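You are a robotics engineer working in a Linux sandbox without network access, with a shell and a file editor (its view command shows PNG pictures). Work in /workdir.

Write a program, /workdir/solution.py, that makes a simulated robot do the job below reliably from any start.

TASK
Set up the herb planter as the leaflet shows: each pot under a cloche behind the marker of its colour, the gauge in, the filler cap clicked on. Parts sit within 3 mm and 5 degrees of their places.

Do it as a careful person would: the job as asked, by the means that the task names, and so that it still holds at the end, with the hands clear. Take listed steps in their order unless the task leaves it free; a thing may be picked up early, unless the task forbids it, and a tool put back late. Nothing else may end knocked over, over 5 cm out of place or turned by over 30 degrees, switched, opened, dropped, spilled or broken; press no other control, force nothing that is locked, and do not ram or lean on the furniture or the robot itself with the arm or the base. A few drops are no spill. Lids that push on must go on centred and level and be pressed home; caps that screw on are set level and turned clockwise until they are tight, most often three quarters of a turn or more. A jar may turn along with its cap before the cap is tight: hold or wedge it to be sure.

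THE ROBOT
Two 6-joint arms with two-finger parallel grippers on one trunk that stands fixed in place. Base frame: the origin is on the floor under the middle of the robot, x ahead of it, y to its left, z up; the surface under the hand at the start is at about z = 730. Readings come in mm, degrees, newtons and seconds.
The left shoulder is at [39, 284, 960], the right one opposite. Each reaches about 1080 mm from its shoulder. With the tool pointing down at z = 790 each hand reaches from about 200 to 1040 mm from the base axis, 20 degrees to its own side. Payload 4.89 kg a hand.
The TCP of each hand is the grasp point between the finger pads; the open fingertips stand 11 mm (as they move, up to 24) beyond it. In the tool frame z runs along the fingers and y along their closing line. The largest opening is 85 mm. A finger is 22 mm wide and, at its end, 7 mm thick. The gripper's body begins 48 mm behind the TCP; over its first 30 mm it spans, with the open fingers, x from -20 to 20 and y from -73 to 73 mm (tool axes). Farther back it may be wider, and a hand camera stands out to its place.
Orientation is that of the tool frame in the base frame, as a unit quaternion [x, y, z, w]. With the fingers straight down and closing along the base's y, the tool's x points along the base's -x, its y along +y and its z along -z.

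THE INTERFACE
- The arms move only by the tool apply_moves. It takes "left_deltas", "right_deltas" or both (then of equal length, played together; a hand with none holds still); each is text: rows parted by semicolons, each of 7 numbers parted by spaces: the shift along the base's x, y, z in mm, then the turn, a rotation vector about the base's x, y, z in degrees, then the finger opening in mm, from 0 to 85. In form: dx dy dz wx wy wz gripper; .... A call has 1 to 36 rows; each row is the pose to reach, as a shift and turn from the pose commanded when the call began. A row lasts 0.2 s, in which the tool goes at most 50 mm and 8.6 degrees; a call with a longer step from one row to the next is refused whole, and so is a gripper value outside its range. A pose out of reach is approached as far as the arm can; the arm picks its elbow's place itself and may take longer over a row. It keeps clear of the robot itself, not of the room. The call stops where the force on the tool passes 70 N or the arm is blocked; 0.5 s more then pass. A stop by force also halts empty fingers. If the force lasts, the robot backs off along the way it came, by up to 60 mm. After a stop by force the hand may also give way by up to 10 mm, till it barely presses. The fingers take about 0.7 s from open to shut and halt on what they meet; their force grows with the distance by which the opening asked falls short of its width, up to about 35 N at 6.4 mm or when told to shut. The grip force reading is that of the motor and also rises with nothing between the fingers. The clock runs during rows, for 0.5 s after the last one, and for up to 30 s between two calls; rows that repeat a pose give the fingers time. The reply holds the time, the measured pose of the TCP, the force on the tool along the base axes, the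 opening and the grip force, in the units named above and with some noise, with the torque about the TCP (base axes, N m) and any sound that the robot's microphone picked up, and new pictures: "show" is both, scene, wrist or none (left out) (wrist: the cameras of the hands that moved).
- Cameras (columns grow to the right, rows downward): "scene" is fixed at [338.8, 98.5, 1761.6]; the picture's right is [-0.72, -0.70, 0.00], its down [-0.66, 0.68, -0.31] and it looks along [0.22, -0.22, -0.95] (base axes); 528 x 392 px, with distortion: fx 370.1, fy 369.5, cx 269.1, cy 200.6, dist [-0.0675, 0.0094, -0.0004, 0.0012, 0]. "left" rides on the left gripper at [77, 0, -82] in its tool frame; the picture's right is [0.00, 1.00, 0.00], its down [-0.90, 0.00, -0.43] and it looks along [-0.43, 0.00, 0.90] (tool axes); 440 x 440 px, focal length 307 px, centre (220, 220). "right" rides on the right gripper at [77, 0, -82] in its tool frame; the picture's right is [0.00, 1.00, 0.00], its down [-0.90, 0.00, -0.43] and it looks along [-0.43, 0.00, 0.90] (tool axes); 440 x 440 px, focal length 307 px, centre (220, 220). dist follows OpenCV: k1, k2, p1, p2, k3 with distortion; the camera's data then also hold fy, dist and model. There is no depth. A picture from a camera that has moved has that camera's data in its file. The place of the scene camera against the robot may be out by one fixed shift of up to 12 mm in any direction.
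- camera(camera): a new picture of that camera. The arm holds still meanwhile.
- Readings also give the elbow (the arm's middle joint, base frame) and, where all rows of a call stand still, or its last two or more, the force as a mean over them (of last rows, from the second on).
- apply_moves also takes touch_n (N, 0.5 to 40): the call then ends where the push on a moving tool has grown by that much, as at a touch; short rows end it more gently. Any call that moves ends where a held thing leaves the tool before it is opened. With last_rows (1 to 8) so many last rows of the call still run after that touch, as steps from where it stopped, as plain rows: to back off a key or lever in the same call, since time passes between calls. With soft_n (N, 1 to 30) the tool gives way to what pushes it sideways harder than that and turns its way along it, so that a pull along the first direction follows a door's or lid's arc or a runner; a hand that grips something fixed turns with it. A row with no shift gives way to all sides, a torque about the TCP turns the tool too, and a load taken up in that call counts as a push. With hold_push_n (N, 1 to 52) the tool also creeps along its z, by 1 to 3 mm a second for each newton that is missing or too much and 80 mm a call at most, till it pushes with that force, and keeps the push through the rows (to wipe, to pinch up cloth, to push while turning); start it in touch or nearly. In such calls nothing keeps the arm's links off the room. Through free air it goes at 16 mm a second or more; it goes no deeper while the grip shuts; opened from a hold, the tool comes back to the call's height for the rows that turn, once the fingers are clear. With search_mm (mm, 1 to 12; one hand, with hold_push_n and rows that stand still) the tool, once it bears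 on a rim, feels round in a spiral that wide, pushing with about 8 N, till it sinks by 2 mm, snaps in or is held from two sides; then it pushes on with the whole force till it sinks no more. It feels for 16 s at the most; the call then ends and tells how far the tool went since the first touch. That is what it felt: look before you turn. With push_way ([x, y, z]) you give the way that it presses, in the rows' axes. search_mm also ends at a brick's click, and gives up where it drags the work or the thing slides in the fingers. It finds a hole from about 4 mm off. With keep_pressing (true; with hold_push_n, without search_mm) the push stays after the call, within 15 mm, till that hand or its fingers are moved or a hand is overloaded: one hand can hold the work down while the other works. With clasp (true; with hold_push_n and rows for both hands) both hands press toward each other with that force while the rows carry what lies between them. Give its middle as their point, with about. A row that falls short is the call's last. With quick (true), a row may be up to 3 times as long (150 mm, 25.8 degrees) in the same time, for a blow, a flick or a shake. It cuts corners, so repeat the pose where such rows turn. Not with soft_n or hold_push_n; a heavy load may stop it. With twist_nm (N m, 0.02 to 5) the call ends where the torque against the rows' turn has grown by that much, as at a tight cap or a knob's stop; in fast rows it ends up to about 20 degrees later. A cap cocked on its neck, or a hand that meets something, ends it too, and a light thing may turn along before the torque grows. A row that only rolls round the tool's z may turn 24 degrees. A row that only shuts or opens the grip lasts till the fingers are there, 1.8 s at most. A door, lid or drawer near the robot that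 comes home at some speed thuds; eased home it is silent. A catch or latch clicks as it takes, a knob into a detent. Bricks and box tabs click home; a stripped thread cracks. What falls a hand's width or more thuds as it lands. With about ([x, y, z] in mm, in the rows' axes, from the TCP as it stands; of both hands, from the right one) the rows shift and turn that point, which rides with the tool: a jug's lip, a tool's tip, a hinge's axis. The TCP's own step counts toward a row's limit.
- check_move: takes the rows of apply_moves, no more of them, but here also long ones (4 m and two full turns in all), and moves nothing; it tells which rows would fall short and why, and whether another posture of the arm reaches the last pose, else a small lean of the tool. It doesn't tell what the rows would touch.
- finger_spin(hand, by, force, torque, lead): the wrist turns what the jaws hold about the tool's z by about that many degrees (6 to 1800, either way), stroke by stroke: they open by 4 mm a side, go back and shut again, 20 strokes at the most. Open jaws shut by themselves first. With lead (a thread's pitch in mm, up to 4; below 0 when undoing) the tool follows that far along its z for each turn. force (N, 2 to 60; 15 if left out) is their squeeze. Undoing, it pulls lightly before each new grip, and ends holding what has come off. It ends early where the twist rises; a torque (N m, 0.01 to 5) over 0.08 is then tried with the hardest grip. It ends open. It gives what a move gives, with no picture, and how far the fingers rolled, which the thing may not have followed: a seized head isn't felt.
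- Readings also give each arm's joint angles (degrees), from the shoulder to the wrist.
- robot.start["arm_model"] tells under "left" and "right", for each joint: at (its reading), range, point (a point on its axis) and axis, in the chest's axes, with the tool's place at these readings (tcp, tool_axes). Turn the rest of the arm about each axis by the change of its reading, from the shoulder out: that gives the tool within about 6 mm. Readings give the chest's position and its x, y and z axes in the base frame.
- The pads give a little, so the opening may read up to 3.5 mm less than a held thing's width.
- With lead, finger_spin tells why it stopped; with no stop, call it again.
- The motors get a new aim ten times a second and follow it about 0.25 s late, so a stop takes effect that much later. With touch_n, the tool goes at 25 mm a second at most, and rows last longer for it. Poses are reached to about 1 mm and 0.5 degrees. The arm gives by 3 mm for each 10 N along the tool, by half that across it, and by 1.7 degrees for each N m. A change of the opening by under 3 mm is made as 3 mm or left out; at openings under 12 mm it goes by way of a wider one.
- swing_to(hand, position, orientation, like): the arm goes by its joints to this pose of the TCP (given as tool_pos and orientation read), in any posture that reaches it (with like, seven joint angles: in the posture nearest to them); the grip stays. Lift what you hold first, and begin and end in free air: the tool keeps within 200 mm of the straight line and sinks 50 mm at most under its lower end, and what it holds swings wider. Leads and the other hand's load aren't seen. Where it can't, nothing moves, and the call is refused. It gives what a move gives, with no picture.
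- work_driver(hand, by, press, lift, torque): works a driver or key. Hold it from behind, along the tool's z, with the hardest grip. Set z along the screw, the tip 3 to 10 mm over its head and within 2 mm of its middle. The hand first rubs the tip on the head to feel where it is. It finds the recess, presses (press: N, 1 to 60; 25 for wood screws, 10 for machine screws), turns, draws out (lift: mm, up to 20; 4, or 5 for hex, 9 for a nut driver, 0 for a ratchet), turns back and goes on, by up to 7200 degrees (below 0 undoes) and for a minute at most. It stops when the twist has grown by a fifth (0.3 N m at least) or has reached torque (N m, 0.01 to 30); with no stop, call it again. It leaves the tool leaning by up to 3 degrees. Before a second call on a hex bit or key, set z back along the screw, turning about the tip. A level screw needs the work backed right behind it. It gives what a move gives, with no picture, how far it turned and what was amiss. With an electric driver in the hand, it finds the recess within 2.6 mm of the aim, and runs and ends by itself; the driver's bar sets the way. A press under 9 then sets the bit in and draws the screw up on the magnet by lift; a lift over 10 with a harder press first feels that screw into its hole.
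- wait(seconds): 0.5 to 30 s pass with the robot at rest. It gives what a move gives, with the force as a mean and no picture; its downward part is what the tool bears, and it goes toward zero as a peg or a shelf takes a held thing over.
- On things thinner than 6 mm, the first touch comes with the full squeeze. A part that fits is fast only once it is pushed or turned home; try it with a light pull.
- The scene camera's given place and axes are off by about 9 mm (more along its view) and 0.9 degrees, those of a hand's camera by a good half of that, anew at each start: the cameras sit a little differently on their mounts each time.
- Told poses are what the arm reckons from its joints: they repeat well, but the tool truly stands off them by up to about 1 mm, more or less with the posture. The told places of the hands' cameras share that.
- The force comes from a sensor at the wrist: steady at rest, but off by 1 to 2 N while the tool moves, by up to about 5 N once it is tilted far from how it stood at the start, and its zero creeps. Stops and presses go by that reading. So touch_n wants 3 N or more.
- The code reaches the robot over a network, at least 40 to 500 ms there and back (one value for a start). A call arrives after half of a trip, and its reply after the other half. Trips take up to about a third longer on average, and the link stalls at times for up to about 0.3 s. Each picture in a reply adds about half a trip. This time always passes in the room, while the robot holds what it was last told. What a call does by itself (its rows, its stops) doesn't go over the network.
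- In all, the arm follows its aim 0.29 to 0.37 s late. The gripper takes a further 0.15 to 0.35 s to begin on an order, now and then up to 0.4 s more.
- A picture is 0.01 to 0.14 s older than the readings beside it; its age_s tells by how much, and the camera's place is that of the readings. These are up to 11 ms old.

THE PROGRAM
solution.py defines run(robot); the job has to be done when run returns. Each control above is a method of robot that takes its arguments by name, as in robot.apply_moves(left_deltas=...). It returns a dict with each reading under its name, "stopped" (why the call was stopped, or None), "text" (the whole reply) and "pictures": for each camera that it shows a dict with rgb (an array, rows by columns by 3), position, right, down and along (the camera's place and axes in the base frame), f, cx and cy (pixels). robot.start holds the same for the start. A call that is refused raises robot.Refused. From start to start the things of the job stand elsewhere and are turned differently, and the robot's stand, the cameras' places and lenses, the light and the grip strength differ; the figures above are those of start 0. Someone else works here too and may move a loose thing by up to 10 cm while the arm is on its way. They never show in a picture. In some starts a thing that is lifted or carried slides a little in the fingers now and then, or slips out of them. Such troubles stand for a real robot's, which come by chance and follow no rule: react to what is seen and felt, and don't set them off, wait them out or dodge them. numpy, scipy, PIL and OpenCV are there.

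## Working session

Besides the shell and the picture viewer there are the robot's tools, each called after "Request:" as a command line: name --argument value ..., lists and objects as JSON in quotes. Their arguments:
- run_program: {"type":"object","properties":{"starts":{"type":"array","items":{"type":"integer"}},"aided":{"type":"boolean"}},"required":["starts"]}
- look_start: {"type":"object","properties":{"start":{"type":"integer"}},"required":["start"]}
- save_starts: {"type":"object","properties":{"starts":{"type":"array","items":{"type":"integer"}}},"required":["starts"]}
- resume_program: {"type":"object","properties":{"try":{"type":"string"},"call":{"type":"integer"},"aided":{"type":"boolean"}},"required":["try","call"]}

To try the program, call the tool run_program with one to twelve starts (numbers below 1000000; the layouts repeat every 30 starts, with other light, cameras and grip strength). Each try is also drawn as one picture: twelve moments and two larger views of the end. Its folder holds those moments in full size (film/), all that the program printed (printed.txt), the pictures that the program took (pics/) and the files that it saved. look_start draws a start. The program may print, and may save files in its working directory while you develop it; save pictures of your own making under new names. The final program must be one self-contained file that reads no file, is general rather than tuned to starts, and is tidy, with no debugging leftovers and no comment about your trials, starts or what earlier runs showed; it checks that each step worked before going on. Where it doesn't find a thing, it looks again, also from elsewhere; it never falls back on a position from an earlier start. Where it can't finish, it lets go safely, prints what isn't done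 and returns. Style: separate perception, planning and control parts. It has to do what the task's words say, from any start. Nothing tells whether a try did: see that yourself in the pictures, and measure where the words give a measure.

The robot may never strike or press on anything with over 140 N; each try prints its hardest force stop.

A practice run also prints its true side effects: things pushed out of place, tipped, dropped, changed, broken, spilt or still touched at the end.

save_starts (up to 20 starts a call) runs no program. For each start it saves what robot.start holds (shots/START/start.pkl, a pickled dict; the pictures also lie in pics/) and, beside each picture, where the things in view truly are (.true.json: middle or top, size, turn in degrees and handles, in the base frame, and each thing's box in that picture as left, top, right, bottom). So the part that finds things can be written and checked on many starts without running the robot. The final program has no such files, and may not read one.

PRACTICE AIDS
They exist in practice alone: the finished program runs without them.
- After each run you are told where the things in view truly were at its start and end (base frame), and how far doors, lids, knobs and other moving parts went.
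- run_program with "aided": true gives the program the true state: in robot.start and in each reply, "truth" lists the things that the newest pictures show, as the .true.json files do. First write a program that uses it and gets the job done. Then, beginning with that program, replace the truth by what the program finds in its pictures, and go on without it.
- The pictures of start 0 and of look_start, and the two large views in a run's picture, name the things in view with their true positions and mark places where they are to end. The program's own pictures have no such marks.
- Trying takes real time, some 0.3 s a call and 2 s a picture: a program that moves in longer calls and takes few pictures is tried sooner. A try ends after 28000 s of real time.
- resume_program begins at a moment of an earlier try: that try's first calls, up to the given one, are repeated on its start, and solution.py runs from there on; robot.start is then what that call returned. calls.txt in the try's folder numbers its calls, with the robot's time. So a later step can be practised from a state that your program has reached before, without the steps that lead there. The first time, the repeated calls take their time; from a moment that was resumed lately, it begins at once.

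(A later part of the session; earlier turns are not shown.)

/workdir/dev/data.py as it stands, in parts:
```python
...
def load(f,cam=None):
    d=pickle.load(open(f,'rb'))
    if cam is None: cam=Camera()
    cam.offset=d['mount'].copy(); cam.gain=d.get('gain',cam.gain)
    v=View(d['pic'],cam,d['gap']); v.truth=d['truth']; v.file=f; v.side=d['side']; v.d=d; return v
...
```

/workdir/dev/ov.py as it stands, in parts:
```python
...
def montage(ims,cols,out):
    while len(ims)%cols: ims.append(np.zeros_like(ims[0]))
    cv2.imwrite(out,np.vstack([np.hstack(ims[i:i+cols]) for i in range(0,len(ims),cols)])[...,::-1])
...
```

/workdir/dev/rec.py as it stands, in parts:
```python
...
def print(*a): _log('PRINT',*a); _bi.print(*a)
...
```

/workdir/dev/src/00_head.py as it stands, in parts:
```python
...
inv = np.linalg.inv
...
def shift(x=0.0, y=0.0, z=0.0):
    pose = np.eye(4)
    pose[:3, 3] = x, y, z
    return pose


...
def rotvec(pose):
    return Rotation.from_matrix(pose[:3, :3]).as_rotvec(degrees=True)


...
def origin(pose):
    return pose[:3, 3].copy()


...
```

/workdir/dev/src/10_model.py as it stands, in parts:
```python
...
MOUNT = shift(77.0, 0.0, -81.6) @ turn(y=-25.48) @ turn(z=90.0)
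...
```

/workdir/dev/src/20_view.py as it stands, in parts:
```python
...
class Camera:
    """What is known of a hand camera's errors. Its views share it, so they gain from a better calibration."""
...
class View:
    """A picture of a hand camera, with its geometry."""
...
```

View /workdir/start0/pics/000_scene.png

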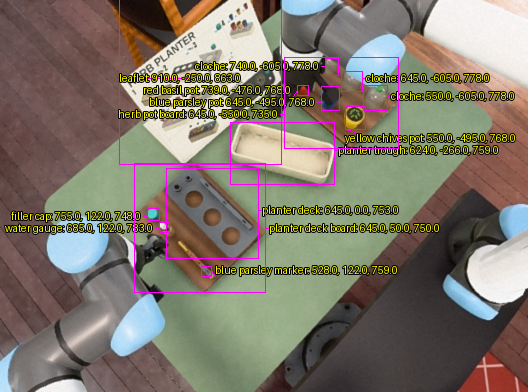

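```bash
cd /workdir && ls runs | tail -20; ls runs/014_start3 | head -20; cat dev/ov.py dev/data.py dev/tr.py dev/moved.py dev/s.sh dev/build.sh; grep -n "look\|held\|=====\|release" runs/014_start3/log.txt | head -150
```

```text
012_start103
012_start109
012_start111
012_start116
012_start119
012_start122
012_start125
013_start29
014_start10
014_start11
014_start12
014_start13
014_start14
014_start2
014_start3
014_start4
014_start5
014_start6
014_start8
014_start9
calls.txt
film
film.png
log.txt
pics
printed.txt
solution.py
v001.pkl
v002.pkl
v003.pkl
v004.pkl
v005.pkl
v006.pkl
v007.pkl
v008.pkl
v009.pkl
v010.pkl
v011.pkl
v012.pkl
v013.pkl
"""overlay: python dev/ov.py run out scale n:thing[:held|seat] ..."""
import sys; sys.path.insert(0,'/workdir/dev')
from data import *
def scene_of(v):
    s=Scene()
    for t in s.things:
        for n,p,d in v.d['things']:
            if n==t.name: t.pose,t.done=p,d
    return s
def draw(img,v,groups,pose,S,x0,y0,col=(255,0,255)):
    for e in groups:
        e=e.where(v.shows(apply(pose,e.points)))
        for p in v.project(apply(pose,e.points)): cv2.circle(img,(int(round((p[0]-x0+.5)*S)),int(round((p[1]-y0+.5)*S))),1,col,-1)
def crop(v,c,R,S):
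    x0,y0=int(c[0]-R),int(c[1]-R)
    big=cv2.copyMakeBorder(v.raw,300,300,300,300,0)
    return cv2.resize(big[y0+300:y0+300+2*R,x0+300:x0+300+2*R],None,fx=S,fy=S,interpolation=cv2.INTER_CUBIC),x0,y0
def montage(ims,cols,out):
    while len(ims)%cols: ims.append(np.zeros_like(ims[0]))
    cv2.imwrite(out,np.vstack([np.hstack(ims[i:i+cols]) for i in range(0,len(ims),cols)])[...,::-1])
if __name__=='__main__':
    run,out,R,S,cols=sys.argv[1],sys.argv[2],int(sys.argv[3]),int(sys.argv[4]),int(sys.argv[5]); ims=[]
    for a in sys.argv[6:]:
        n,name=a.split(':')[:2]; v=load('%s/v%03d.pkl'%(run,int(n))); s=scene_of(v)
        th=[t for t in s.things if name in t.name][0]
        held=v.d['hold'] and v.d['hold'][0]==th.name
        pose=v.tool@inv(v.d['hold'][1]) if held else th.pose
        c=v.project(apply(pose,np.vstack([p.corners for p in th.kind.solids]).mean(0)))
        img,x0,y0=crop(v,c,R,S)
        draw(img,v,s.edges(th,apply(inv(pose),v.eye),bool(held)),pose,S,x0,y0)
        cv2.putText(img,a,(4,14),0,0.5,(255,255,255),1); ims.append(img)
    montage(ims,cols,out)
import pickle,glob,json,sys,numpy as np,cv2
sys.path.insert(0,'/workdir')
from solution import *
def truth_pose(t):
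    n=t['name']; T=shift(t['centre'][0],t['centre'][1],t['foot_top_z'][0])@turn(z=t['yaw'])
    if n=='planter deck': T=T@shift(z=11)
    return T
def load(f,cam=None):
    d=pickle.load(open(f,'rb'))
    if cam is None: cam=Camera()
    cam.offset=d['mount'].copy(); cam.gain=d.get('gain',cam.gain)
    v=View(d['pic'],cam,d['gap']); v.truth=d['truth']; v.file=f; v.side=d['side']; v.d=d; return v
def P(T): return '(%.2f %.2f %.2f yaw %.2f tilt %.2f)'%(*T[:3,3],yaw_of(T),tilt_of(T))
"""troubles in logs: held things whose truth is off the grasp, prints, big moves"""
import sys,re,glob
for f in sys.argv[1:]:
    print('#',f); cur=None
    for l in open(f+'/log.txt'):
        l=l.rstrip()
        if 'PRINT' in l and 'Not done' not in l: print('  ',l[:150])
        m=re.search(r'held (.*) change.*GRASP err \[(.*?)\](.*)',l)
        if m:
            e=[float(x) for x in m.group(2).split()]
            tt=re.search(r'ttilt (\d+)',l); tt=int(tt.group(1)) if tt else 0; tg=int(l.split()[-1])
            if max(map(abs,e))>1.7 or abs(tt-tg)>1: print('  ',re.sub(r' +',' ',l)[:170])
import sys,glob,pickle,numpy as np
for r in sys.argv[1:]:
    first={}; out=[]
    for f in sorted(glob.glob(r+'/v*.pkl')):
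        d=pickle.load(open(f,'rb'))
        for t in d['truth'] or []:
            c=np.array(t['centre']); k=t['name']; L=first.setdefault(k,[])
            if any(np.linalg.norm(c-o)<5 for o in L): continue
            if len(L)>=(3 if k=='cloche' else 1) and abs(c[2]-L[0][2])<12 and not (k.endswith('trough') and abs(abs(t['yaw'])-90)<2 and c[0]<600) and not (k.endswith('pot') and abs(c[2]-778)<1) and not (k.endswith('gauge') and abs(c[2]-788)<1):
                out.append('%s %s %s->%s t%d'%(f[-8:-4],k,min(L,key=lambda o:np.linalg.norm(o-c))[:2],c,t['tilt']))
            L.append(c)
    print(r,out)
#!/bin/bash
# s.sh rundir from to
awk -v a=$2 -v b=$3 '{n=substr($1,2)+0; if(n>=a&&n<=b) print}' $1/log.txt | sed 's/stopped in row/row/; s/the force on the tool changed by as much as was asked[^(]*/TOUCH /' | tr -s ' ' | cut -c1-${4:-165}
#!/bin/bash
cd /workdir
python3 - "$@" <<'PY'
import sys,glob
parts=[open(f).read().strip('\n') for f in sorted(glob.glob('dev/src/*.py'))+sys.argv[1:]]
open('solution.py','w').write('\n\n\n'.join(parts)+'\n')
PY
python3 -c "import ast;ast.parse(open('/workdir/solution.py').read())"
1:[4 9s] look v001 left (350.2 230.5 1069.8 yaw 0.0 tilt 0.0) gap 85.0
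2:[6 12s] look v002 left (649.7 229.6 1070.0 yaw 0.1 tilt 12.0) gap 85.0
3:[8 15s] look v003 left (629.7 -39.9 1070.2 yaw 0.1 tilt 12.0) gap 85.0
4:[10 18s] look v004 left (350.3 -39.8 1069.7 yaw -0.1 tilt 0.2) gap 85.0
5:[15 27s] look v005 right (350.4 -589.7 1069.5 yaw 0.0 tilt 0.4) gap 85.0
6:[17 30s] look v006 right (650.1 -590.1 1070.2 yaw -0.2 tilt 11.9) gap 85.0
7:[19 33s] look v007 right (629.5 -310.1 1070.0 yaw 0.2 tilt 12.2) gap 85.0
8:[21 36s] look v008 right (350.0 -310.3 1070.0 yaw -0.0 tilt 0.4) gap 85.0
63:[23 47s] look v009 right (910.0 -207.3 989.7 yaw -0.3 tilt 15.1) gap 85.0
64:[23 47s] ===== the trough
65:[25 50s] look v010 right (710.4 -91.8 930.1 yaw -45.2 tilt 0.2) gap 85.0
67:[28 54s] look v011 right (672.8 -127.3 845.4 yaw -46.2 tilt 0.1) gap 29.6
69:[37 67s] look v012 right (672.2 -126.3 790.1 yaw -45.6 tilt 0.0) gap 5.9
70:[37 67s]    held the trough change [-0.   0.2 -0.2] [-0.1  0.   0. ] 1.00/34 GRASP err [-1.4 -0.  -0. ] yaw 0.3 tilt 0
72:[42 78s]    release at [ 0.  -0.9  1.1] tilt 0.1 F [-0.1 -1.  -8.4]
73:[45 83s] ===== the deck
74:[49 94s] look v013 left (791.0 170.8 901.1 yaw -103.8 tilt 0.1) gap 85.0
76:[52 102s] look v014 left (792.2 171.8 901.1 yaw 66.2 tilt 0.1) gap 85.0
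77:[54 106s] look v015 left (791.5 171.2 901.1 yaw -18.9 tilt 0.1) gap 85.0
80:[57 111s] look v016 left (500.0 -90.3 930.2 yaw -0.1 tilt 0.4) gap 85.0
81:[59 113s] look v017 left (499.4 49.8 929.8 yaw 0.3 tilt 0.4) gap 85.0
83:[61 116s] look v018 left (791.5 129.8 930.2 yaw -1.5 tilt 0.3) gap 85.0
86:[63 118s] look v019 left (789.9 128.6 832.5 yaw -1.5 tilt 0.3) gap 35.9
88:[69 128s] look v020 left (790.7 129.2 777.6 yaw -1.6 tilt 0.3) gap 12.1
89:[69 128s]    held the deck change [ 0.4 -0.4 -0. ] [-0.1 -0.3  0.1] 0.94/82 GRASP err [-0.4  0.1 -0.2] yaw 0.4 tilt 0
90:[73 136s] look v021 left (570.7 -20.7 878.9 yaw -90.2 tilt 0.4) gap 12.1
92:[73 136s]    held the deck change [-0.  -0.  -0.1] [-0.1 -0.   0. ] 0.93/81 GRASP err [-0.4 -1.1 -0.5] yaw -0.1 tilt 0
94:[80 149s]    release at [-0.2 -0.6 -0.4] tilt 0.1 F [0.6 0.6 2.9]
95:[85 156s] look v022 left (457.1 -20.5 929.7 yaw -89.8 tilt 0.4) gap 85.0
98:[85 156s] ===== the filler cap
99:[87 160s] look v023 left (903.9 289.5 929.4 yaw -14.9 tilt 0.3) gap 85.0
101:[89 163s] look v024 left (905.8 289.9 823.0 yaw -14.9 tilt 0.3) gap 54.2
103:[98 175s] look v025 left (906.3 289.6 767.0 yaw -14.9 tilt 0.3) gap 29.2
104:[98 175s]    held the filler cap change [ 0.3 -0.1 -0.1] [-0.  -0.5  0. ] 0.92/48 GRASP err [-0.6 -0.6 -0.5] tilt 0
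105:[103 186s] look v026 left (521.5 -138.6 868.3 yaw -59.7 tilt 0.1) gap 29.2
107:[103 186s]    held the filler cap change [ 0.5 -0.  -0.5] [ 0.  -2.3  0. ] 0.94/48 GRASP err [ 0.1 -0.2 -0.3] tilt 0
109:[106 189s] look v027 left (521.8 -138.3 839.3 yaw -59.7 tilt 0.5) gap 29.2
111:[106 189s]    held the filler cap change [ 0.4 -0.1 -0.4] [ 0.  -1.6  0. ] 0.92/47 GRASP err [ 0.4 -0.3  0. ] tilt 0
114:[111 199s]    release at [-0.4  0.   1.3] tilt 0.2 F [-1.   2.1  9.7]
117:[124 220s] look v028 left (521.1 -137.4 929.7 yaw -59.7 tilt 0.7) gap 84.6
121:[124 220s] ===== the red pot
122:[129 233s] look v029 right (498.5 -20.6 941.8 yaw -42.5 tilt 0.1) gap 84.6
123:[132 241s] look v030 right (499.1 -21.1 941.8 yaw 127.2 tilt 0.2) gap 84.6
124:[134 245s] look v031 right (499.0 -20.9 941.8 yaw 42.5 tilt 0.2) gap 84.6
127:[136 250s] look v032 right (879.3 -333.0 930.1 yaw -0.2 tilt 0.1) gap 84.6
132:[138 252s] look v033 right (869.6 -331.9 859.4 yaw -0.3 tilt 0.4) gap 80.0
134:[147 265s] look v034 right (869.1 -331.4 805.0 yaw -0.3 tilt 0.2) gap 55.8
135:[147 265s]    held the red pot change [ 1.1 -0.1 -1.5] [ 0.   0.2 -0. ] 0.88/166 GRASP err [-0.6 -0.5 -0. ] tilt 0
136:[152 275s] look v035 right (509.2 71.1 906.1 yaw 29.8 tilt 0.2) gap 55.8
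138:[152 275s]    held the red pot change [ 0.1 -0.1  0. ] [-0.1 -0.1  0. ] 0.94/178 GRASP err [-0.8 -1.   0.2] tilt 0
140:[155 278s] look v036 right (509.1 71.0 865.4 yaw 29.4 tilt 0.4) gap 55.8
142:[155 278s]    held the red pot change [ 0.2 -0.1 -0. ] [-0.1 -0.2  0. ] 0.88/165 GRASP err [-0.8 -1.2  0.4] tilt 0
144:[161 290s]    release at [ 0.  -0.1  0.2] tilt 0.3 F [-1.  -0.4  2.6]
145:[166 297s] look v037 right (508.9 70.9 930.4 yaw 29.5 tilt 0.5) gap 84.6
149:[166 297s] ===== the yellow pot
150:[168 301s] look v038 right (700.6 -345.6 929.6 yaw 0.1 tilt 0.4) gap 84.6
154:[170 303s] look v039 right (698.6 -344.9 860.0 yaw 0.2 tilt 0.1) gap 80.0
156:[179 316s] look v040 right (699.3 -345.1 805.1 yaw 0.2 tilt 0.3) gap 56.2
157:[179 316s]    held the yellow pot change [ 0.2 -0.1 -0.7] [-0.1  0.3  0. ] 0.98/188 GRASP err [-0.7 -0.1 -0. ] tilt 0
158:[183 325s] look v041 right (508.7 -4.8 905.5 yaw 45.0 tilt 0.1) gap 56.2
160:[183 325s]    held the yellow pot change [ 0.   0.  -0.1] [ 0.  0. -0.] 0.97/186 GRASP err [-0.5 -0.2 -0.6] tilt 0
162:[186 328s] look v042 right (509.4 -4.9 864.9 yaw 45.0 tilt 0.1) gap 56.2
164:[186 328s]    held the yellow pot change [ 0.1  0.1 -0.2] [ 0.1 -0.  -0. ] 0.97/186 GRASP err [ 0.2 -0.2 -0.1] tilt 0
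167:[192 340s]    release at [-0.5 -0.5  0.2] tilt 0.3 F [-0.1  0.   0.7]
168:[197 347s] look v043 right (509.5 -5.2 929.9 yaw 44.6 tilt 0.5) gap 85.0
172:[197 347s] ===== the blue pot
173:[199 351s] look v044 right (780.7 -339.0 930.0 yaw 0.2 tilt 0.4) gap 85.0
177:[201 353s] look v045 right (780.8 -338.9 859.6 yaw -0.3 tilt 0.2) gap 80.0
179:[210 366s] look v046 right (781.8 -338.3 804.9 yaw 0.2 tilt 0.4) gap 55.8
180:[210 366s]    held the blue pot change [ 0.4 -0.  -0.9] [-0.1  0.3  0. ] 0.99/189 GRASP err [-0.7 -0.4 -0. ] tilt 0
181:[214 375s] look v047 right (509.2 -81.8 906.0 yaw 44.7 tilt 0.3) gap 55.8
183:[214 375s]    held the blue pot change [ 0.1  0.1 -0.1] [ 0.  0. -0.] 0.98/187 GRASP err [ 0.2 -0.1  0.1] tilt 0
185:[217 378s] look v048 right (509.3 -80.3 864.7 yaw 45.0 tilt 0.2) gap 55.8
187:[217 378s]    held the blue pot change [ 0.1  0.1 -0. ] [ 0.1 -0.  -0. ] 0.98/188 GRASP err [ 0.1 -0.6 -0.3] tilt 0
189:[223 390s]    release at [ 0.2 -0.3  0.1] tilt 0.2 F [-1.4 -0.9  2.7]
190:[228 396s] look v049 right (509.9 -80.9 930.7 yaw 44.7 tilt 0.5) gap 85.0
194:[228 396s] ===== the red marker
195:[233 407s] look v050 left (722.5 294.3 890.5 yaw -55.9 tilt 0.1) gap 84.6
197:[235 410s] look v051 left (723.7 294.6 840.4 yaw -1.9 tilt 0.2) gap 26.9
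199:[244 423s] look v052 left (723.6 295.1 785.7 yaw -1.9 tilt 0.3) gap 2.7
200:[244 423s]    held the red marker change [ 0.5 -0.2  0. ] [ 0.  -0.4  0. ] 0.76/19 GRASP err [-0.4 -0.3 -0.5] yaw -0.1 tilt 0
201:[248 431s] look v053 left (457.3 70.7 886.1 yaw -90.2 tilt 0.1) gap 2.7
203:[248 431s]    held the red marker change [ 0.3 -0.   0.7] [ 0.1 -1.7  0. ] 0.96/25 GRASP err [ 0.2 -1.   0.3] yaw -0.2 tilt 0
205:[251 434s] look v054 left (457.1 71.6 861.0 yaw -90.2 tilt 0.1) gap 2.7
207:[251 434s]    held the red marker change [-0.4 -0.  -0.1] [ 0.1 -0.6  0. ] 0.85/22 GRASP err [ 0.3 -0.8 -0.2] yaw -0.2 tilt 0
210:[257 444s]    release at [-0.1  0.1  0.2] tilt 0.1 F [0.6 0.1 0.7]
211:[262 451s] look v055 left (457.3 71.8 929.7 yaw -90.1 tilt 0.3) gap 84.6
215:[262 451s] ===== the yellow marker
216:[265 456s] look v056 left (767.9 293.3 890.1 yaw -57.8 tilt 0.4) gap 84.6
218:[267 459s] look v057 left (768.7 293.5 840.2 yaw -2.1 tilt 0.0) gap 26.5
220:[276 472s] look v058 left (769.0 293.4 784.4 yaw -1.6 tilt 0.1) gap 2.7
221:[276 472s]    held the yellow marker change [ 0.8 -0.1  1. ] [ 0.  -0.9  0. ] 1.00/25 GRASP err [-0.4 -0.9 -0.5] yaw 0.4 tilt 0
222:[280 481s] look v059 left (458.3 -6.3 888.4 yaw -90.0 tilt 0.1) gap 2.7
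224:[280 481s]    held the yellow marker change [-0.2  0.   0. ] [ 0.  -0.6  0. ] 0.92/24 GRASP err [ 0.3 -0.6 -0.6] yaw 0.0 tilt 0
226:[283 484s] look v060 left (457.1 -5.3 860.2 yaw -90.0 tilt 0.3) gap 2.7
228:[283 484s]    held the yellow marker change [-0.5  0.1  0. ] [ 0.  -0.4  0. ] 0.92/24 GRASP err [ 0.4 -0.1 -0. ] yaw 0.0 tilt 0
231:[288 494s]    release at [-0.   0.4 -0.1] tilt 0.5 F [-1.1  1.9  8.5]
232:[293 500s] look v061 left (458.1 -5.7 930.1 yaw -90.0 tilt 0.5) gap 85.0
236:[293 500s] ===== the blue marker
237:[296 506s] look v062 left (678.5 296.8 889.7 yaw -55.2 tilt 0.1) gap 85.0
239:[298 509s] look v063 left (679.1 296.1 840.3 yaw -2.2 tilt 0.3) gap 26.9
241:[307 521s] look v064 left (678.3 296.4 785.6 yaw -1.7 tilt 0.4) gap 2.7
242:[307 521s]    held the blue marker change [ 0.5 -0.2  0.8] [ 0.  -0.8  0. ] 1.00/24 GRASP err [-0.4  0.1 -0.5] yaw 0.3 tilt 0
243:[311 530s] look v065 left (458.1 -79.9 889.7 yaw -89.7 tilt 0.3) gap 2.7
245:[311 530s]    held the blue marker change [-0.3  0.  -0.1] [-0.   0.4  0. ] 1.00/24 GRASP err [-0.1 -0.1 -0.5] yaw 0.4 tilt 0
247:[314 534s] look v066 left (457.4 -81.0 860.7 yaw -90.2 tilt 0.3) gap 2.7
249:[314 534s]    held the blue marker change [-0.4  0.1 -0.1] [0.  0.4 0. ] 1.00/24 GRASP err [ 0.5  0.1 -0.6] yaw -0.2 tilt 0
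251:[320 543s]    release at [ 0.5 -0.3  0.1] tilt 0.2 F [0.8 1.1 3.7]
252:[325 550s] look v067 left (456.7 -81.0 929.7 yaw -90.3 tilt 0.5) gap 85.0
256:[325 550s] ===== the gauge
257:[327 555s] look v068 left (836.2 291.4 930.6 yaw -14.8 tilt 0.3) gap 85.0
259:[329 557s] look v069 left (835.4 291.9 882.7 yaw -14.8 tilt 0.2) gap 37.8
261:[338 570s] look v070 left (835.7 290.7 827.9 yaw -15.4 tilt 0.2) gap 13.7
262:[338 570s]    held the gauge change [ 0.  -0.2  0.5] [ 0. -0.  0.] 0.27/3 GRASP err [ 0.4 -0.4 -0.5] tilt 0
263:[343 581s] look v071 left (478.7 -138.3 931.6 yaw -30.2 tilt 0.5) gap 13.7
265:[343 581s]    held the gauge change [ 0.2 -0.1  0.5] [ 0.  -0.1  0. ] 0.64/7 GRASP err [ 0.2 -0.5 -0.4] tilt 0
267:[346 584s] look v072 left (478.2 -139.2 895.1 yaw -30.6 tilt 0.2) gap 13.7
269:[346 584s]    held the gauge change [ 0.2 -0.2  0.5] [ 0.  -0.1  0. ] 0.64/7 GRASP err [ 0.2 -0.5  0.2] tilt 0
272:[352 597s]    release at [-0.2  0.2  0.7] tilt 0.2 F [1.2 0.2 2.2]
273:[357 604s] look v073 left (478.6 -138.0 930.3 yaw -30.3 tilt 0.4) gap 85.0
277:[357 604s] ===== cloche 1
278:[362 616s] look v074 right (699.3 -454.9 929.4 yaw -0.1 tilt 0.1) gap 85.0
282:[364 618s] look v075 right (698.3 -455.5 885.5 yaw 0.0 tilt 0.4) gap 42.1
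284:[373 631s] look v076 right (698.8 -455.1 830.3 yaw 0.0 tilt 0.4) gap 17.9
285:[373 631s]    held cloche 1 change [ 1.4 -0.1 -0.4] [ 0.  -0.8  0. ] 1.00/29 GRASP err [-1.2 -0.1 -0. ] tilt 0
286:[378 642s] look v077 right (508.9 70.4 935.8 yaw 45.2 tilt 0.4) gap 17.9
288:[378 642s]    held cloche 1 change [ 0.8 -0.1 -0.2] [-0.  -0.6 -0. ] 1.00/29 GRASP err [-0.8 -1.3 -0.5] tilt 0
290:[381 645s] look v078 right (508.7 70.3 903.7 yaw 44.7 tilt 0.5) gap 17.9
292:[381 645s]    held cloche 1 change [ 1.2 -0.  -0.1] [-0.  -0.9 -0. ] 1.00/29 GRASP err [-0.6 -1.5  0.2] tilt 0
295:[387 654s]    release at [ 0.5 -0.2 -0.1] tilt 0.1 F [-0.6 -0.1  0.1]
296:[392 662s] look v079 right (509.0 69.8 957.4 yaw 44.7 tilt 0.4) gap 85.0
300:[392 662s] ===== cloche 2
301:[395 668s] look v080 right (886.5 -456.1 929.1 yaw 0.1 tilt 0.1) gap 85.0
304:[397 670s] look v081 right (889.0 -455.0 885.5 yaw 0.1 tilt 0.0) gap 42.5
306:[406 683s] look v082 right (888.8 -455.0 830.4 yaw -0.3 tilt 0.1) gap 17.9
307:[406 683s]    held cloche 2 change [ 1.4 -0.  -0.3] [-0. -1. -0.] 1.00/29 GRASP err [-1.2 -0.2 -0. ] tilt 0
308:[411 695s] look v083 right (508.0 -6.4 971.9 yaw 44.5 tilt 0.1) gap 17.9
310:[411 695s]    held cloche 2 change [ 1.1 -0.  -0.2] [ 0.  -0.8  0. ] 0.93/27 GRASP err [-0.8 -1.   0.4] tilt 0
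312:[414 698s] look v084 right (508.7 -6.6 903.9 yaw 44.5 tilt 0.3) gap 17.9
314:[414 698s]    held cloche 2 change [ 1.2 -0.  -0. ] [-0.  -0.9 -0. ] 0.97/30 GRASP err [-0.2 -1.6 -0.5] tilt 0
316:[420 708s]    release at [-0.   0.2  0. ] tilt 0.4 F [-1.  -0.6  2.5]
317:[425 715s] look v085 right (508.0 -5.7 955.6 yaw 44.5 tilt 0.3) gap 85.0
321:[425 715s] ===== cloche 3
322:[427 720s] look v086 right (794.8 -455.8 929.8 yaw -0.3 tilt 0.2) gap 85.0
324:[429 723s] look v087 right (794.2 -455.1 885.6 yaw 0.2 tilt 0.4) gap 42.1
326:[438 735s] look v088 right (793.8 -455.5 830.3 yaw -0.2 tilt 0.2) gap 17.9
327:[438 735s]    held cloche 3 change [ 1.8 -0.  -0.3] [ 0.  -1.1  0. ] 1.00/29 GRASP err [-1.2 -0.8 -0. ] tilt 0
328:[443 746s] look v089 right (508.7 -81.5 972.0 yaw 29.4 tilt 0.2) gap 17.9
330:[443 746s]    held cloche 3 change [ 1.6 -0.   0.2] [ 0.  -1.4 -0. ] 1.00/30 GRASP err [-1.4 -0.9 -0.4] tilt 0
332:[446 750s] look v090 right (508.4 -81.9 903.4 yaw 29.4 tilt 0.5) gap 17.9
```

```bash
cd /workdir && python dev/ov.py runs/014_start3 /tmp/a.png 110 2 3 27:cap 36:"red pot" 54:"red marker" 72:gauge 78:"cloche 1" 21:deck && python - <<'E'
import sys; sys.path.insert(0,'/workdir/dev')
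from ov import *
ims=[load('runs/014_start3/v%03d.pkl'%n).raw for n in (53,54,71,72,77,85)]
montage(ims,3,'/tmp/b.png')
E
```

```text
(no output)
```

View /tmp/a.png

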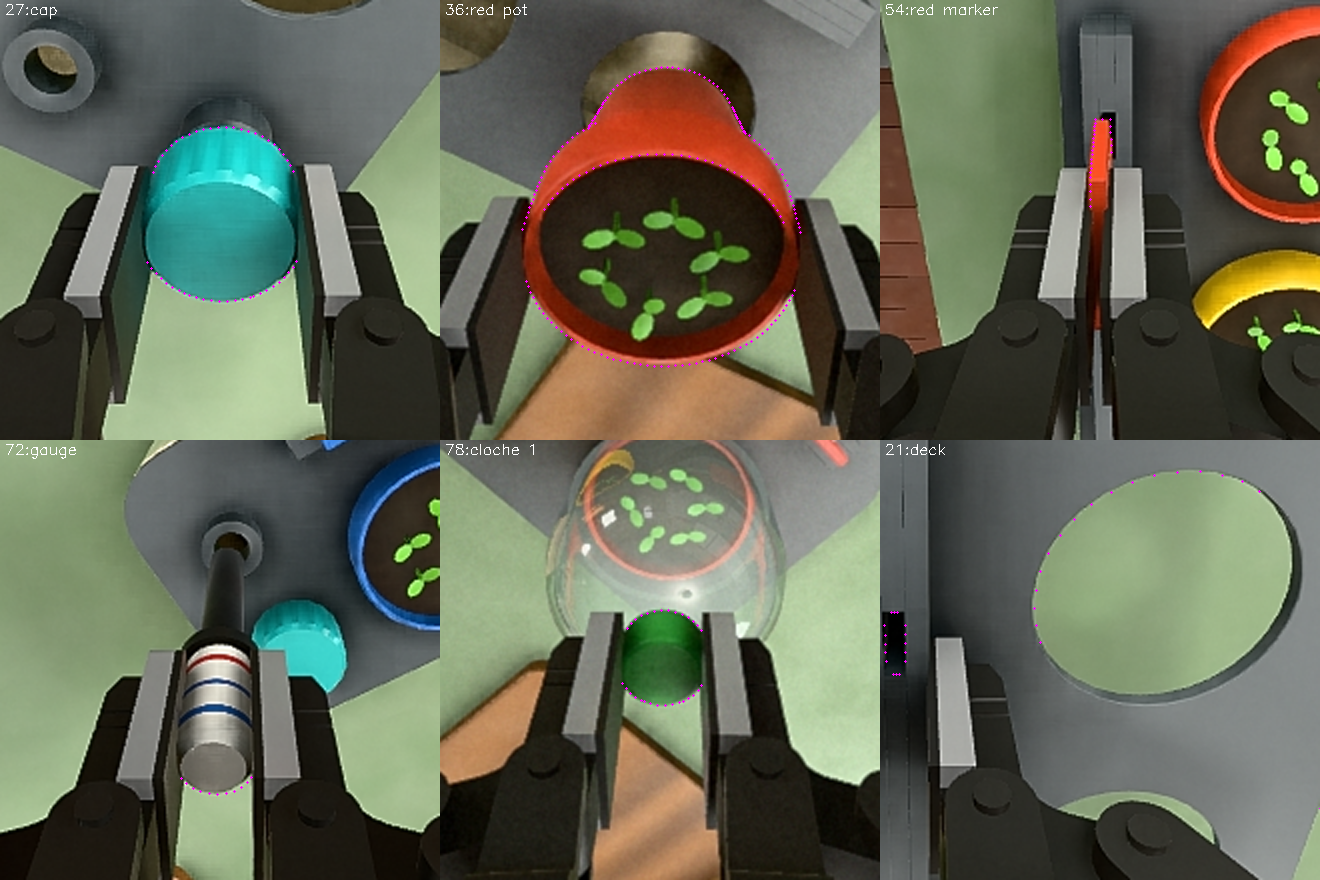

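View /tmp/b.png

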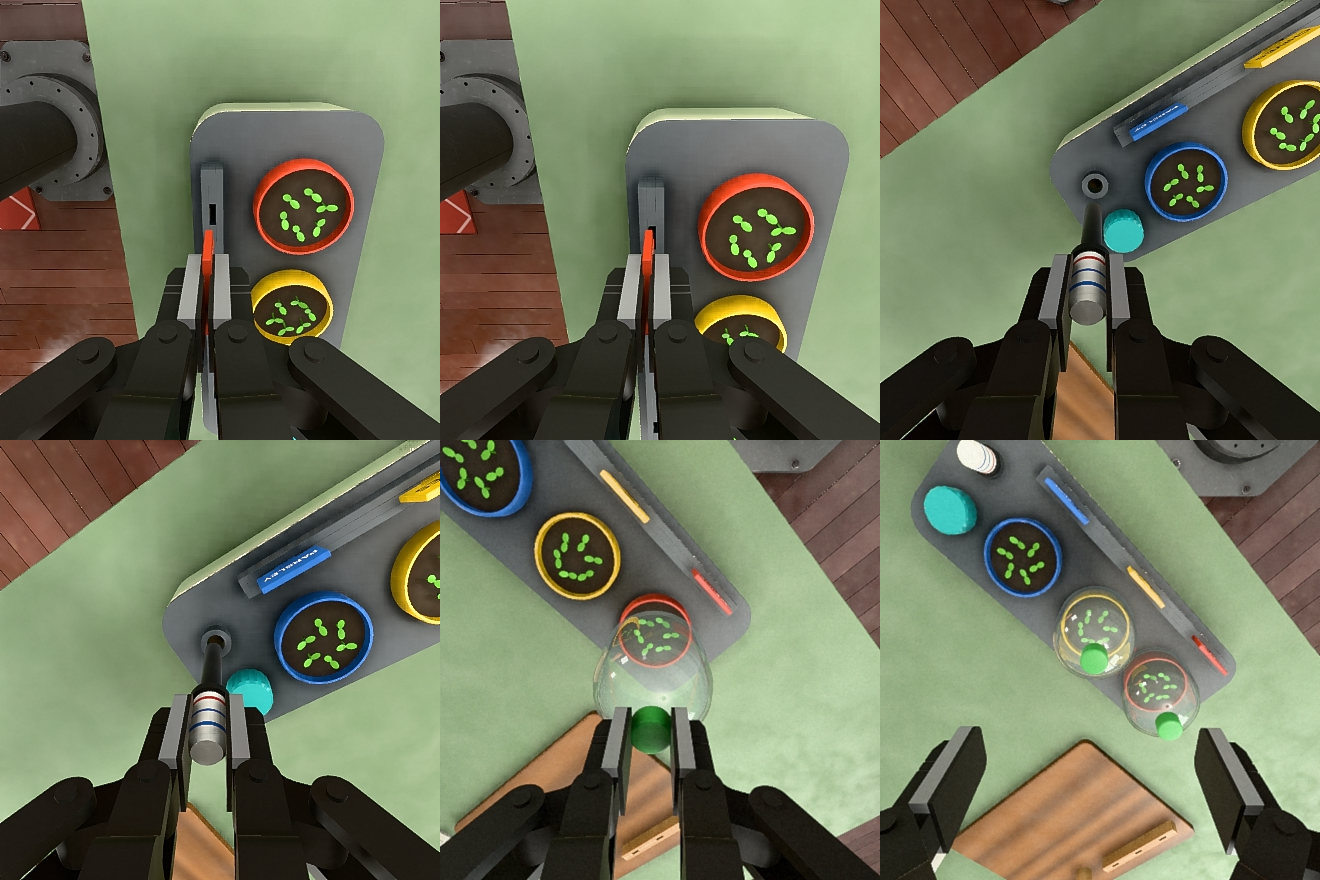

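```bash
cd /workdir && grep -n -B4 -A5 "left the tool" runs/014_start2/log.txt | tr -s ' ' | cut -c1-200 | head -24; grep -n -B4 -A5 "left the tool" runs/014_start12/log.txt | tr -s ' ' | cut -c1-200 | head -24; python dev/tr.py runs/014_start{2,3,4,5,6,8,9,10,11,12,14} | head -60; head -c 1500 runs/014_start2/calls.txt
```

```text
227-[266 519s] look v058 left (765.4 185.4 840.0 yaw -2.6 tilt 0.2) gap 26.8
228-[266 519s] fit the yellow marker [57, 58] (765.1 185.1 741.0 yaw -2.4 tilt 0.0) 0.98/153 err [0.1 0.1 0.5] yaw -0.4
229-[275 534s] look v059 left (765.1 185.3 785.4 yaw -2.6 tilt 0.1) gap 2.9
230-[275 534s] held the yellow marker change [0.2 0.1 0.2] [ 0. 0.8 -0. ] 0.97/37 GRASP err [ 0.1 0.2 -0.5] yaw 0.6 tilt 0
231:[278 542s] STOP stopped in row 9 (left hand): the held thing left the tool; the commanded pose is now the thud (638.3 53.8 889.6 yaw -37.4 tilt 0.1) [0. 0.1 0.2] gap 0.0
232-[278 542s] PRINT the yellow marker: it slipped out of the fingers
233-[283 550s] look v060 left (638.2 53.8 889.8 yaw -92.4 tilt 0.2) gap 85.3
234-[283 550s] TRUE yellow chives marker [676.0, 76.0, 741.0] yaw -24.0 tilt 90
235-[283 550s] fit the yellow marker [60] (638.6 53.5 845.3 yaw -37.3 tilt 0.3) 0.00/0 err [-37.5 -22.5 122.8] yaw -13.3 ttilt 90
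236-[283 550s] fit the yellow marker [60] (676.6 82.0 741.0 yaw -89.8 tilt 0.0) 0.31/24 err [ 0.6 6. 18.5] yaw -65.8 ttilt 90
231-[279 471s] look v058 left (625.8 110.6 840.0 yaw 0.7 tilt 0.4) gap 27.3
232-[279 471s] fit the blue marker [57, 58] (625.4 110.3 741.0 yaw 1.3 tilt 0.0) 1.00/156 err [ 0.4 -0.7 0.5] yaw 0.3
233-[288 484s] look v059 left (624.8 110.6 785.5 yaw 1.3 tilt 0.3) gap 2.9
234-[288 484s] held the blue marker change [ 0.9 -0.2 -0.6] [0. 0.2 0. ] 1.00/25 GRASP err [ 0.4 -0.5 -0.5] yaw 0.3 tilt 0
235:[289 486s] STOP stopped in row 8 (left hand): the held thing left the tool; the commanded pose is now the (624.9 110.7 817.1 yaw 1.3 tilt 0.3) [ 0.3 -0.6 0.5] gap 0.0
236-[289 486s] PRINT the blue marker: it slipped out of the fingers
237-[294 494s] look v060 left (625.1 111.3 889.7 yaw -53.7 tilt 0.1) gap 85.1
238-[294 494s] fit the blue marker [60] (628.1 115.4 772.6 yaw 1.9 tilt 0.0) 0.37/29 err [ 3.1 4.4 32.1] yaw 0.9
239-[294 494s] fit the blue marker [60] (625.8 110.2 741.0 yaw 0.6 tilt 0.0) 1.00/78 err [ 0.8 -0.8 0.5] yaw -0.4
240-[296 497s] look v061 left (626.4 109.8 840.7 yaw 0.6 tilt 0.2) gap 27.5
# runs/014_start2
   [39 77s] held the trough change [-0. 0.2 -0.2] [-0.1 0. 0. ] 0.97/33 GRASP err [-1.9 -0.9 -0. ] yaw 0.1 tilt 0
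   [278 542s] PRINT the yellow marker: it slipped out of the fingers
   [283 550s] PRINT the yellow marker: the yellow marker is not where it was
# runs/014_start3
# runs/014_start4
# runs/014_start5
   [445 867s] held cloche 3 change [ 1.1 -0. -4.1] [ 0. -1.2 0. ] 1.00/29 GRASP err [ 0. -0. 4.9] tilt 0
   [448 871s] held cloche 3 change [ 1. 0. -4.2] [ 0. -1. -0.] 1.00/29 GRASP err [ 0.9 -0.3 4.3] tilt 0
   [456 885s] held cloche 3 change [ 1.1 -0. -4.2] [ 0. -1.2 0. ] 1.00/29 GRASP err [-0. -0.5 4.7] tilt 0
   [465 899s] held cloche 3 change [ 0.9 -0. -4.2] [ 0. -1. 0.] 1.00/29 GRASP err [0.3 0.2 4.2] tilt 0
   [472 912s] PRINT cloche 3: it does not go into its seat
   [475 916s] PRINT cloche 3: cloche 3 is not where it was
# runs/014_start6
   [35 62s] held the trough change [ 0. -0.1 0.2] [ 0.1 -0. -0. ] 1.00/32 GRASP err [-1.2 2.7 -0. ] yaw 0.2 tilt 0
   [98 187s] PRINT the filler cap: the filler cap is not where it was
   [479 801s] held cloche 3 change [ 2.1 -0.1 -0. ] [ 0. -1.7 0. ] 0.97/28 GRASP err [-2. -0.1 -0.4] tilt 0
# runs/014_start8
# runs/014_start9
   [213 429s] held the blue pot change [ 0. -0. 0.] [-0. 0. 0.] 0.00/0 GRASP err [91.2 37.2 0. ] tilt 0
   [215 435s] PRINT the blue pot: the fingers shut to 0 mm
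   [331 646s] held the blue marker change [-2. -0.3 -1.3] [ 0.1 -0.2 0. ] 0.79/23 GRASP err [ 0.1 0.1 12.1] yaw -0.3 tilt 0
   [334 650s] held the blue marker change [-3.8 -0.4 -3.1] [ 0. -1.3 0. ] 0.97/32 GRASP err [ 0.3 -0.3 11.8] yaw -0.3 tilt 0
   [341 660s] held the blue marker change [-3.8 -0.4 -3.2] [ 0.1 -1.2 0. ] 0.94/31 GRASP err [-0.1 0. 11.2] yaw 0.3 tilt 0
   [348 672s] held the blue marker change [-2. -0.3 -0.9] [ 0. -0.1 0. ] 0.82/23 GRASP err [ 0.1 -0.1 12. ] yaw 0.3 tilt 0
   [353 681s] PRINT the blue marker: it does not go into its seat
   [361 699s] PRINT the blue marker: the blue marker is not where it was
   [384 744s] held the gauge change [ 0.4 -0.1 0.8] [ 0. 0.4 -0. ] 0.18/2 GRASP err [ 0.1 -0.2 2. ] tilt 0
   [417 811s] held cloche 1 change [ 0.7 0. -2. ] [ 0. -0.9 0. ] 1.00/27 GRASP err [ 0.6 -0.6 2. ] tilt 0
# runs/014_start10
   [178 306s] PRINT the yellow pot: a finger met something on the way down
# runs/014_start11
# runs/014_start12
   [36 63s] held the trough change [ 0. 0. -0.1] [-0. -0. -0.] 0.89/32 GRASP err [-2.5 -0.7 -0. ] yaw -0.6 tilt 0
   [240 408s] PRINT the red marker: no hand can get at it
   [240 408s] PRINT the red marker: no hand can get at it
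   [289 486s] PRINT the blue marker: it slipped out of the fingers
# runs/014_start14
   [72 132s] held the deck change [ 0.4 0.4 -0.3] [-0.1 -0.3 -0.1] 1.00/77 GRASP err [ 1.1 -1.9 0.8] yaw -0.2 tilt 0
1 1.5 s apply_moves
2 5.5 s apply_moves
3 8.9 s apply_moves
4 9.2 s camera
5 12.6 s apply_moves
6 12.9 s camera
7 16.1 s apply_moves
8 16.4 s camera
9 19.7 s apply_moves
10 20.0 s camera
11 21.6 s apply_moves
12 26.6 s apply_moves
13 28.0 s apply_moves
14 29.8 s apply_moves
15 30.1 s camera
16 33.4 s apply_moves
17 33.8 s camera
18 37.1 s apply_moves
19 37.4 s camera
20 40.8 s apply_moves
21 41.1 s camera
22 51.8 s apply_moves
23 52.1 s camera
24 55.0 s apply_moves
25 55.3 s camera
26 58.1 s apply_moves
27 58.4 s camera
28 60.2 s apply_moves
29 62.0 s apply_moves
30 62.3 s camera
31 63.9 s apply_moves
32 65.3 s apply_moves
33 66.7 s apply_moves
34 70.7 s apply_moves
35 72.1 s apply_moves
36 73.5 s apply_moves
37 74.9 s apply_moves
38 77.1 s apply_moves
39 77.4 s camera
40 79.9 s apply_moves
41 82.1 s apply_moves
42 86.9 s apply_moves
43 88.3 s apply_moves
44 90.9 s apply_moves
45 92.9 s apply_moves
46 95.1 s apply_moves
47 96.7 s apply_moves
48 98.3 s apply_moves
49 102.5 s apply_moves
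50 107.5 s apply_moves
51 108.9 s apply_moves
52 109.2 s camera
53 114.4 s apply_moves
54 117.2 s apply_moves
55 117.5 s camera
56 121.7 s apply_moves
57 122.0 s camera
58 123.9 s apply_moves
59 127.7 s apply_moves
60 128.0 s camera
61 130.4 s apply_moves
62 130.7 s camera
63 133.9 s apply_moves
64 134.2 s camera
65 136.4 s apply_moves
66 136.8 s camera
67 138.4 s apply_moves
68 139.8 s apply_moves
69 141.2 s apply_moves
70 145.2 s apply_moves
71 146.6 s apply_moves
72 148.8 s apply_moves
73 14
```

```bash
cd /workdir && cp -r dev/src dev/src_v1 && python - <<'E'
import sys,glob,pickle; sys.path.insert(0,'/workdir/dev')
from ov import *
np.set_printoptions(precision=2,suppress=True,linewidth=200)
for f in sorted(glob.glob('shots/*/start.pkl'))[:14]:
    s=pickle.load(open(f,'rb')); out=[]
    for side in ('left','right'):
        T=shift(*s[side+'_tool_pos']); T[:3,:3]=Rotation.from_quat(s[side+'_orientation']).as_matrix()
        v=View(s['pictures'][side],Camera(),85); d=inv(MOUNT)@inv(T)@v.told
        out.append(np.r_[origin(inv(T)@v.told),rotvec(d)])
    print(f.split('/')[1],*out)
print(s['left_orientation'],s['left_tool_pos'],{k:v for k,v in s['pictures']['left'].items() if k!='rgb'})
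print(s['arm_model']['left']['range'])
ims=[load('runs/014_start3/v%03d.pkl'%n).raw for n in (16,21,22)]+[load('runs/014_start2/v%03d.pkl'%n).raw for n in (60,61,62)]
montage(ims,3,'/tmp/b.png')
E
```

```text
0 [ 76.64  -0.26 -81.85  -0.04   0.03   0.07] [ 77.     0.2  -81.7   -0.1   -0.01   0.04]
1 [ 76.74   0.   -81.55   0.08   0.    -0.04] [ 77.     0.1  -81.5    0.02  -0.02  -0.01]
10 [ 76.7    0.2  -81.6    0.    -0.03  -0.06] [ 76.7   -0.1  -81.5   -0.02  -0.07  -0.04]
11 [ 77.    -0.2  -81.5   -0.06  -0.04  -0.03] [ 77.    -0.15 -81.9   -0.01  -0.05  -0.05]
12 [ 76.9   -0.1  -81.5   -0.04  -0.04  -0.04] [ 76.6   -0.21 -80.8    0.03  -0.02  -0.1 ]
13 [ 74.95   0.1  -77.15  -0.05   0.02   0.01] [ 76.96  -0.28 -81.45   0.02   0.03   0.08]
14 [ 76.87  -0.2  -81.41   0.08  -0.05   0.04] [ 77.     0.12 -81.7   -0.03  -0.04   0.08]
15 [ 76.96   0.2  -81.45  -0.06   0.01   0.02] [ 77.16  -0.04 -81.55  -0.07   0.02   0.04]
16 [ 77.     0.   -81.4   -0.05  -0.08  -0.05] [ 77.    -0.09 -81.7   -0.01  -0.07  -0.09]
17 [ 76.6   -0.3  -81.6   -0.04  -0.04   0.03] [ 76.74  -0.1  -81.55   0.04   0.03   0.06]
18 [ 76.7    0.1  -81.4    0.08  -0.05   0.  ] [ 77.     0.15 -81.7    0.02  -0.02  -0.08]
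19 [ 77.     0.   -81.7    0.12   0.03  -0.06] [ 76.8   -0.06 -81.6    0.13   0.06   0.01]
2 [ 77.1    0.1  -81.5    0.01   0.01   0.05] [ 76.8   -0.1  -81.5    0.01   0.02   0.06]
20 [ 76.9   -0.06 -81.4    0.11   0.1    0.02] [ 76.73   0.09 -81.49   0.01   0.01  -0.02]
[0.0, 1.0, -0.001, 0.0] [583.7, 238.1, 1043.8] {'position': array([ 506.8,  238.2, 1125.2]), 'right': array([-0.,  1., -0.]), 'down': array([0.9 , 0.  , 0.43]), 'along': array([ 0.43, -0.  , -0.9 ]), 'f': 307.3, 'cx': 220.0, 'cy': 220.0, 'age_s': 0.043}
[[-170.0, 170.0], [-95.0, 112.0], [0.0, 0.0], [2.0, 164.0], [-66.0, 273.0], [-170.0, 170.0], [-175.0, 175.0]]
```

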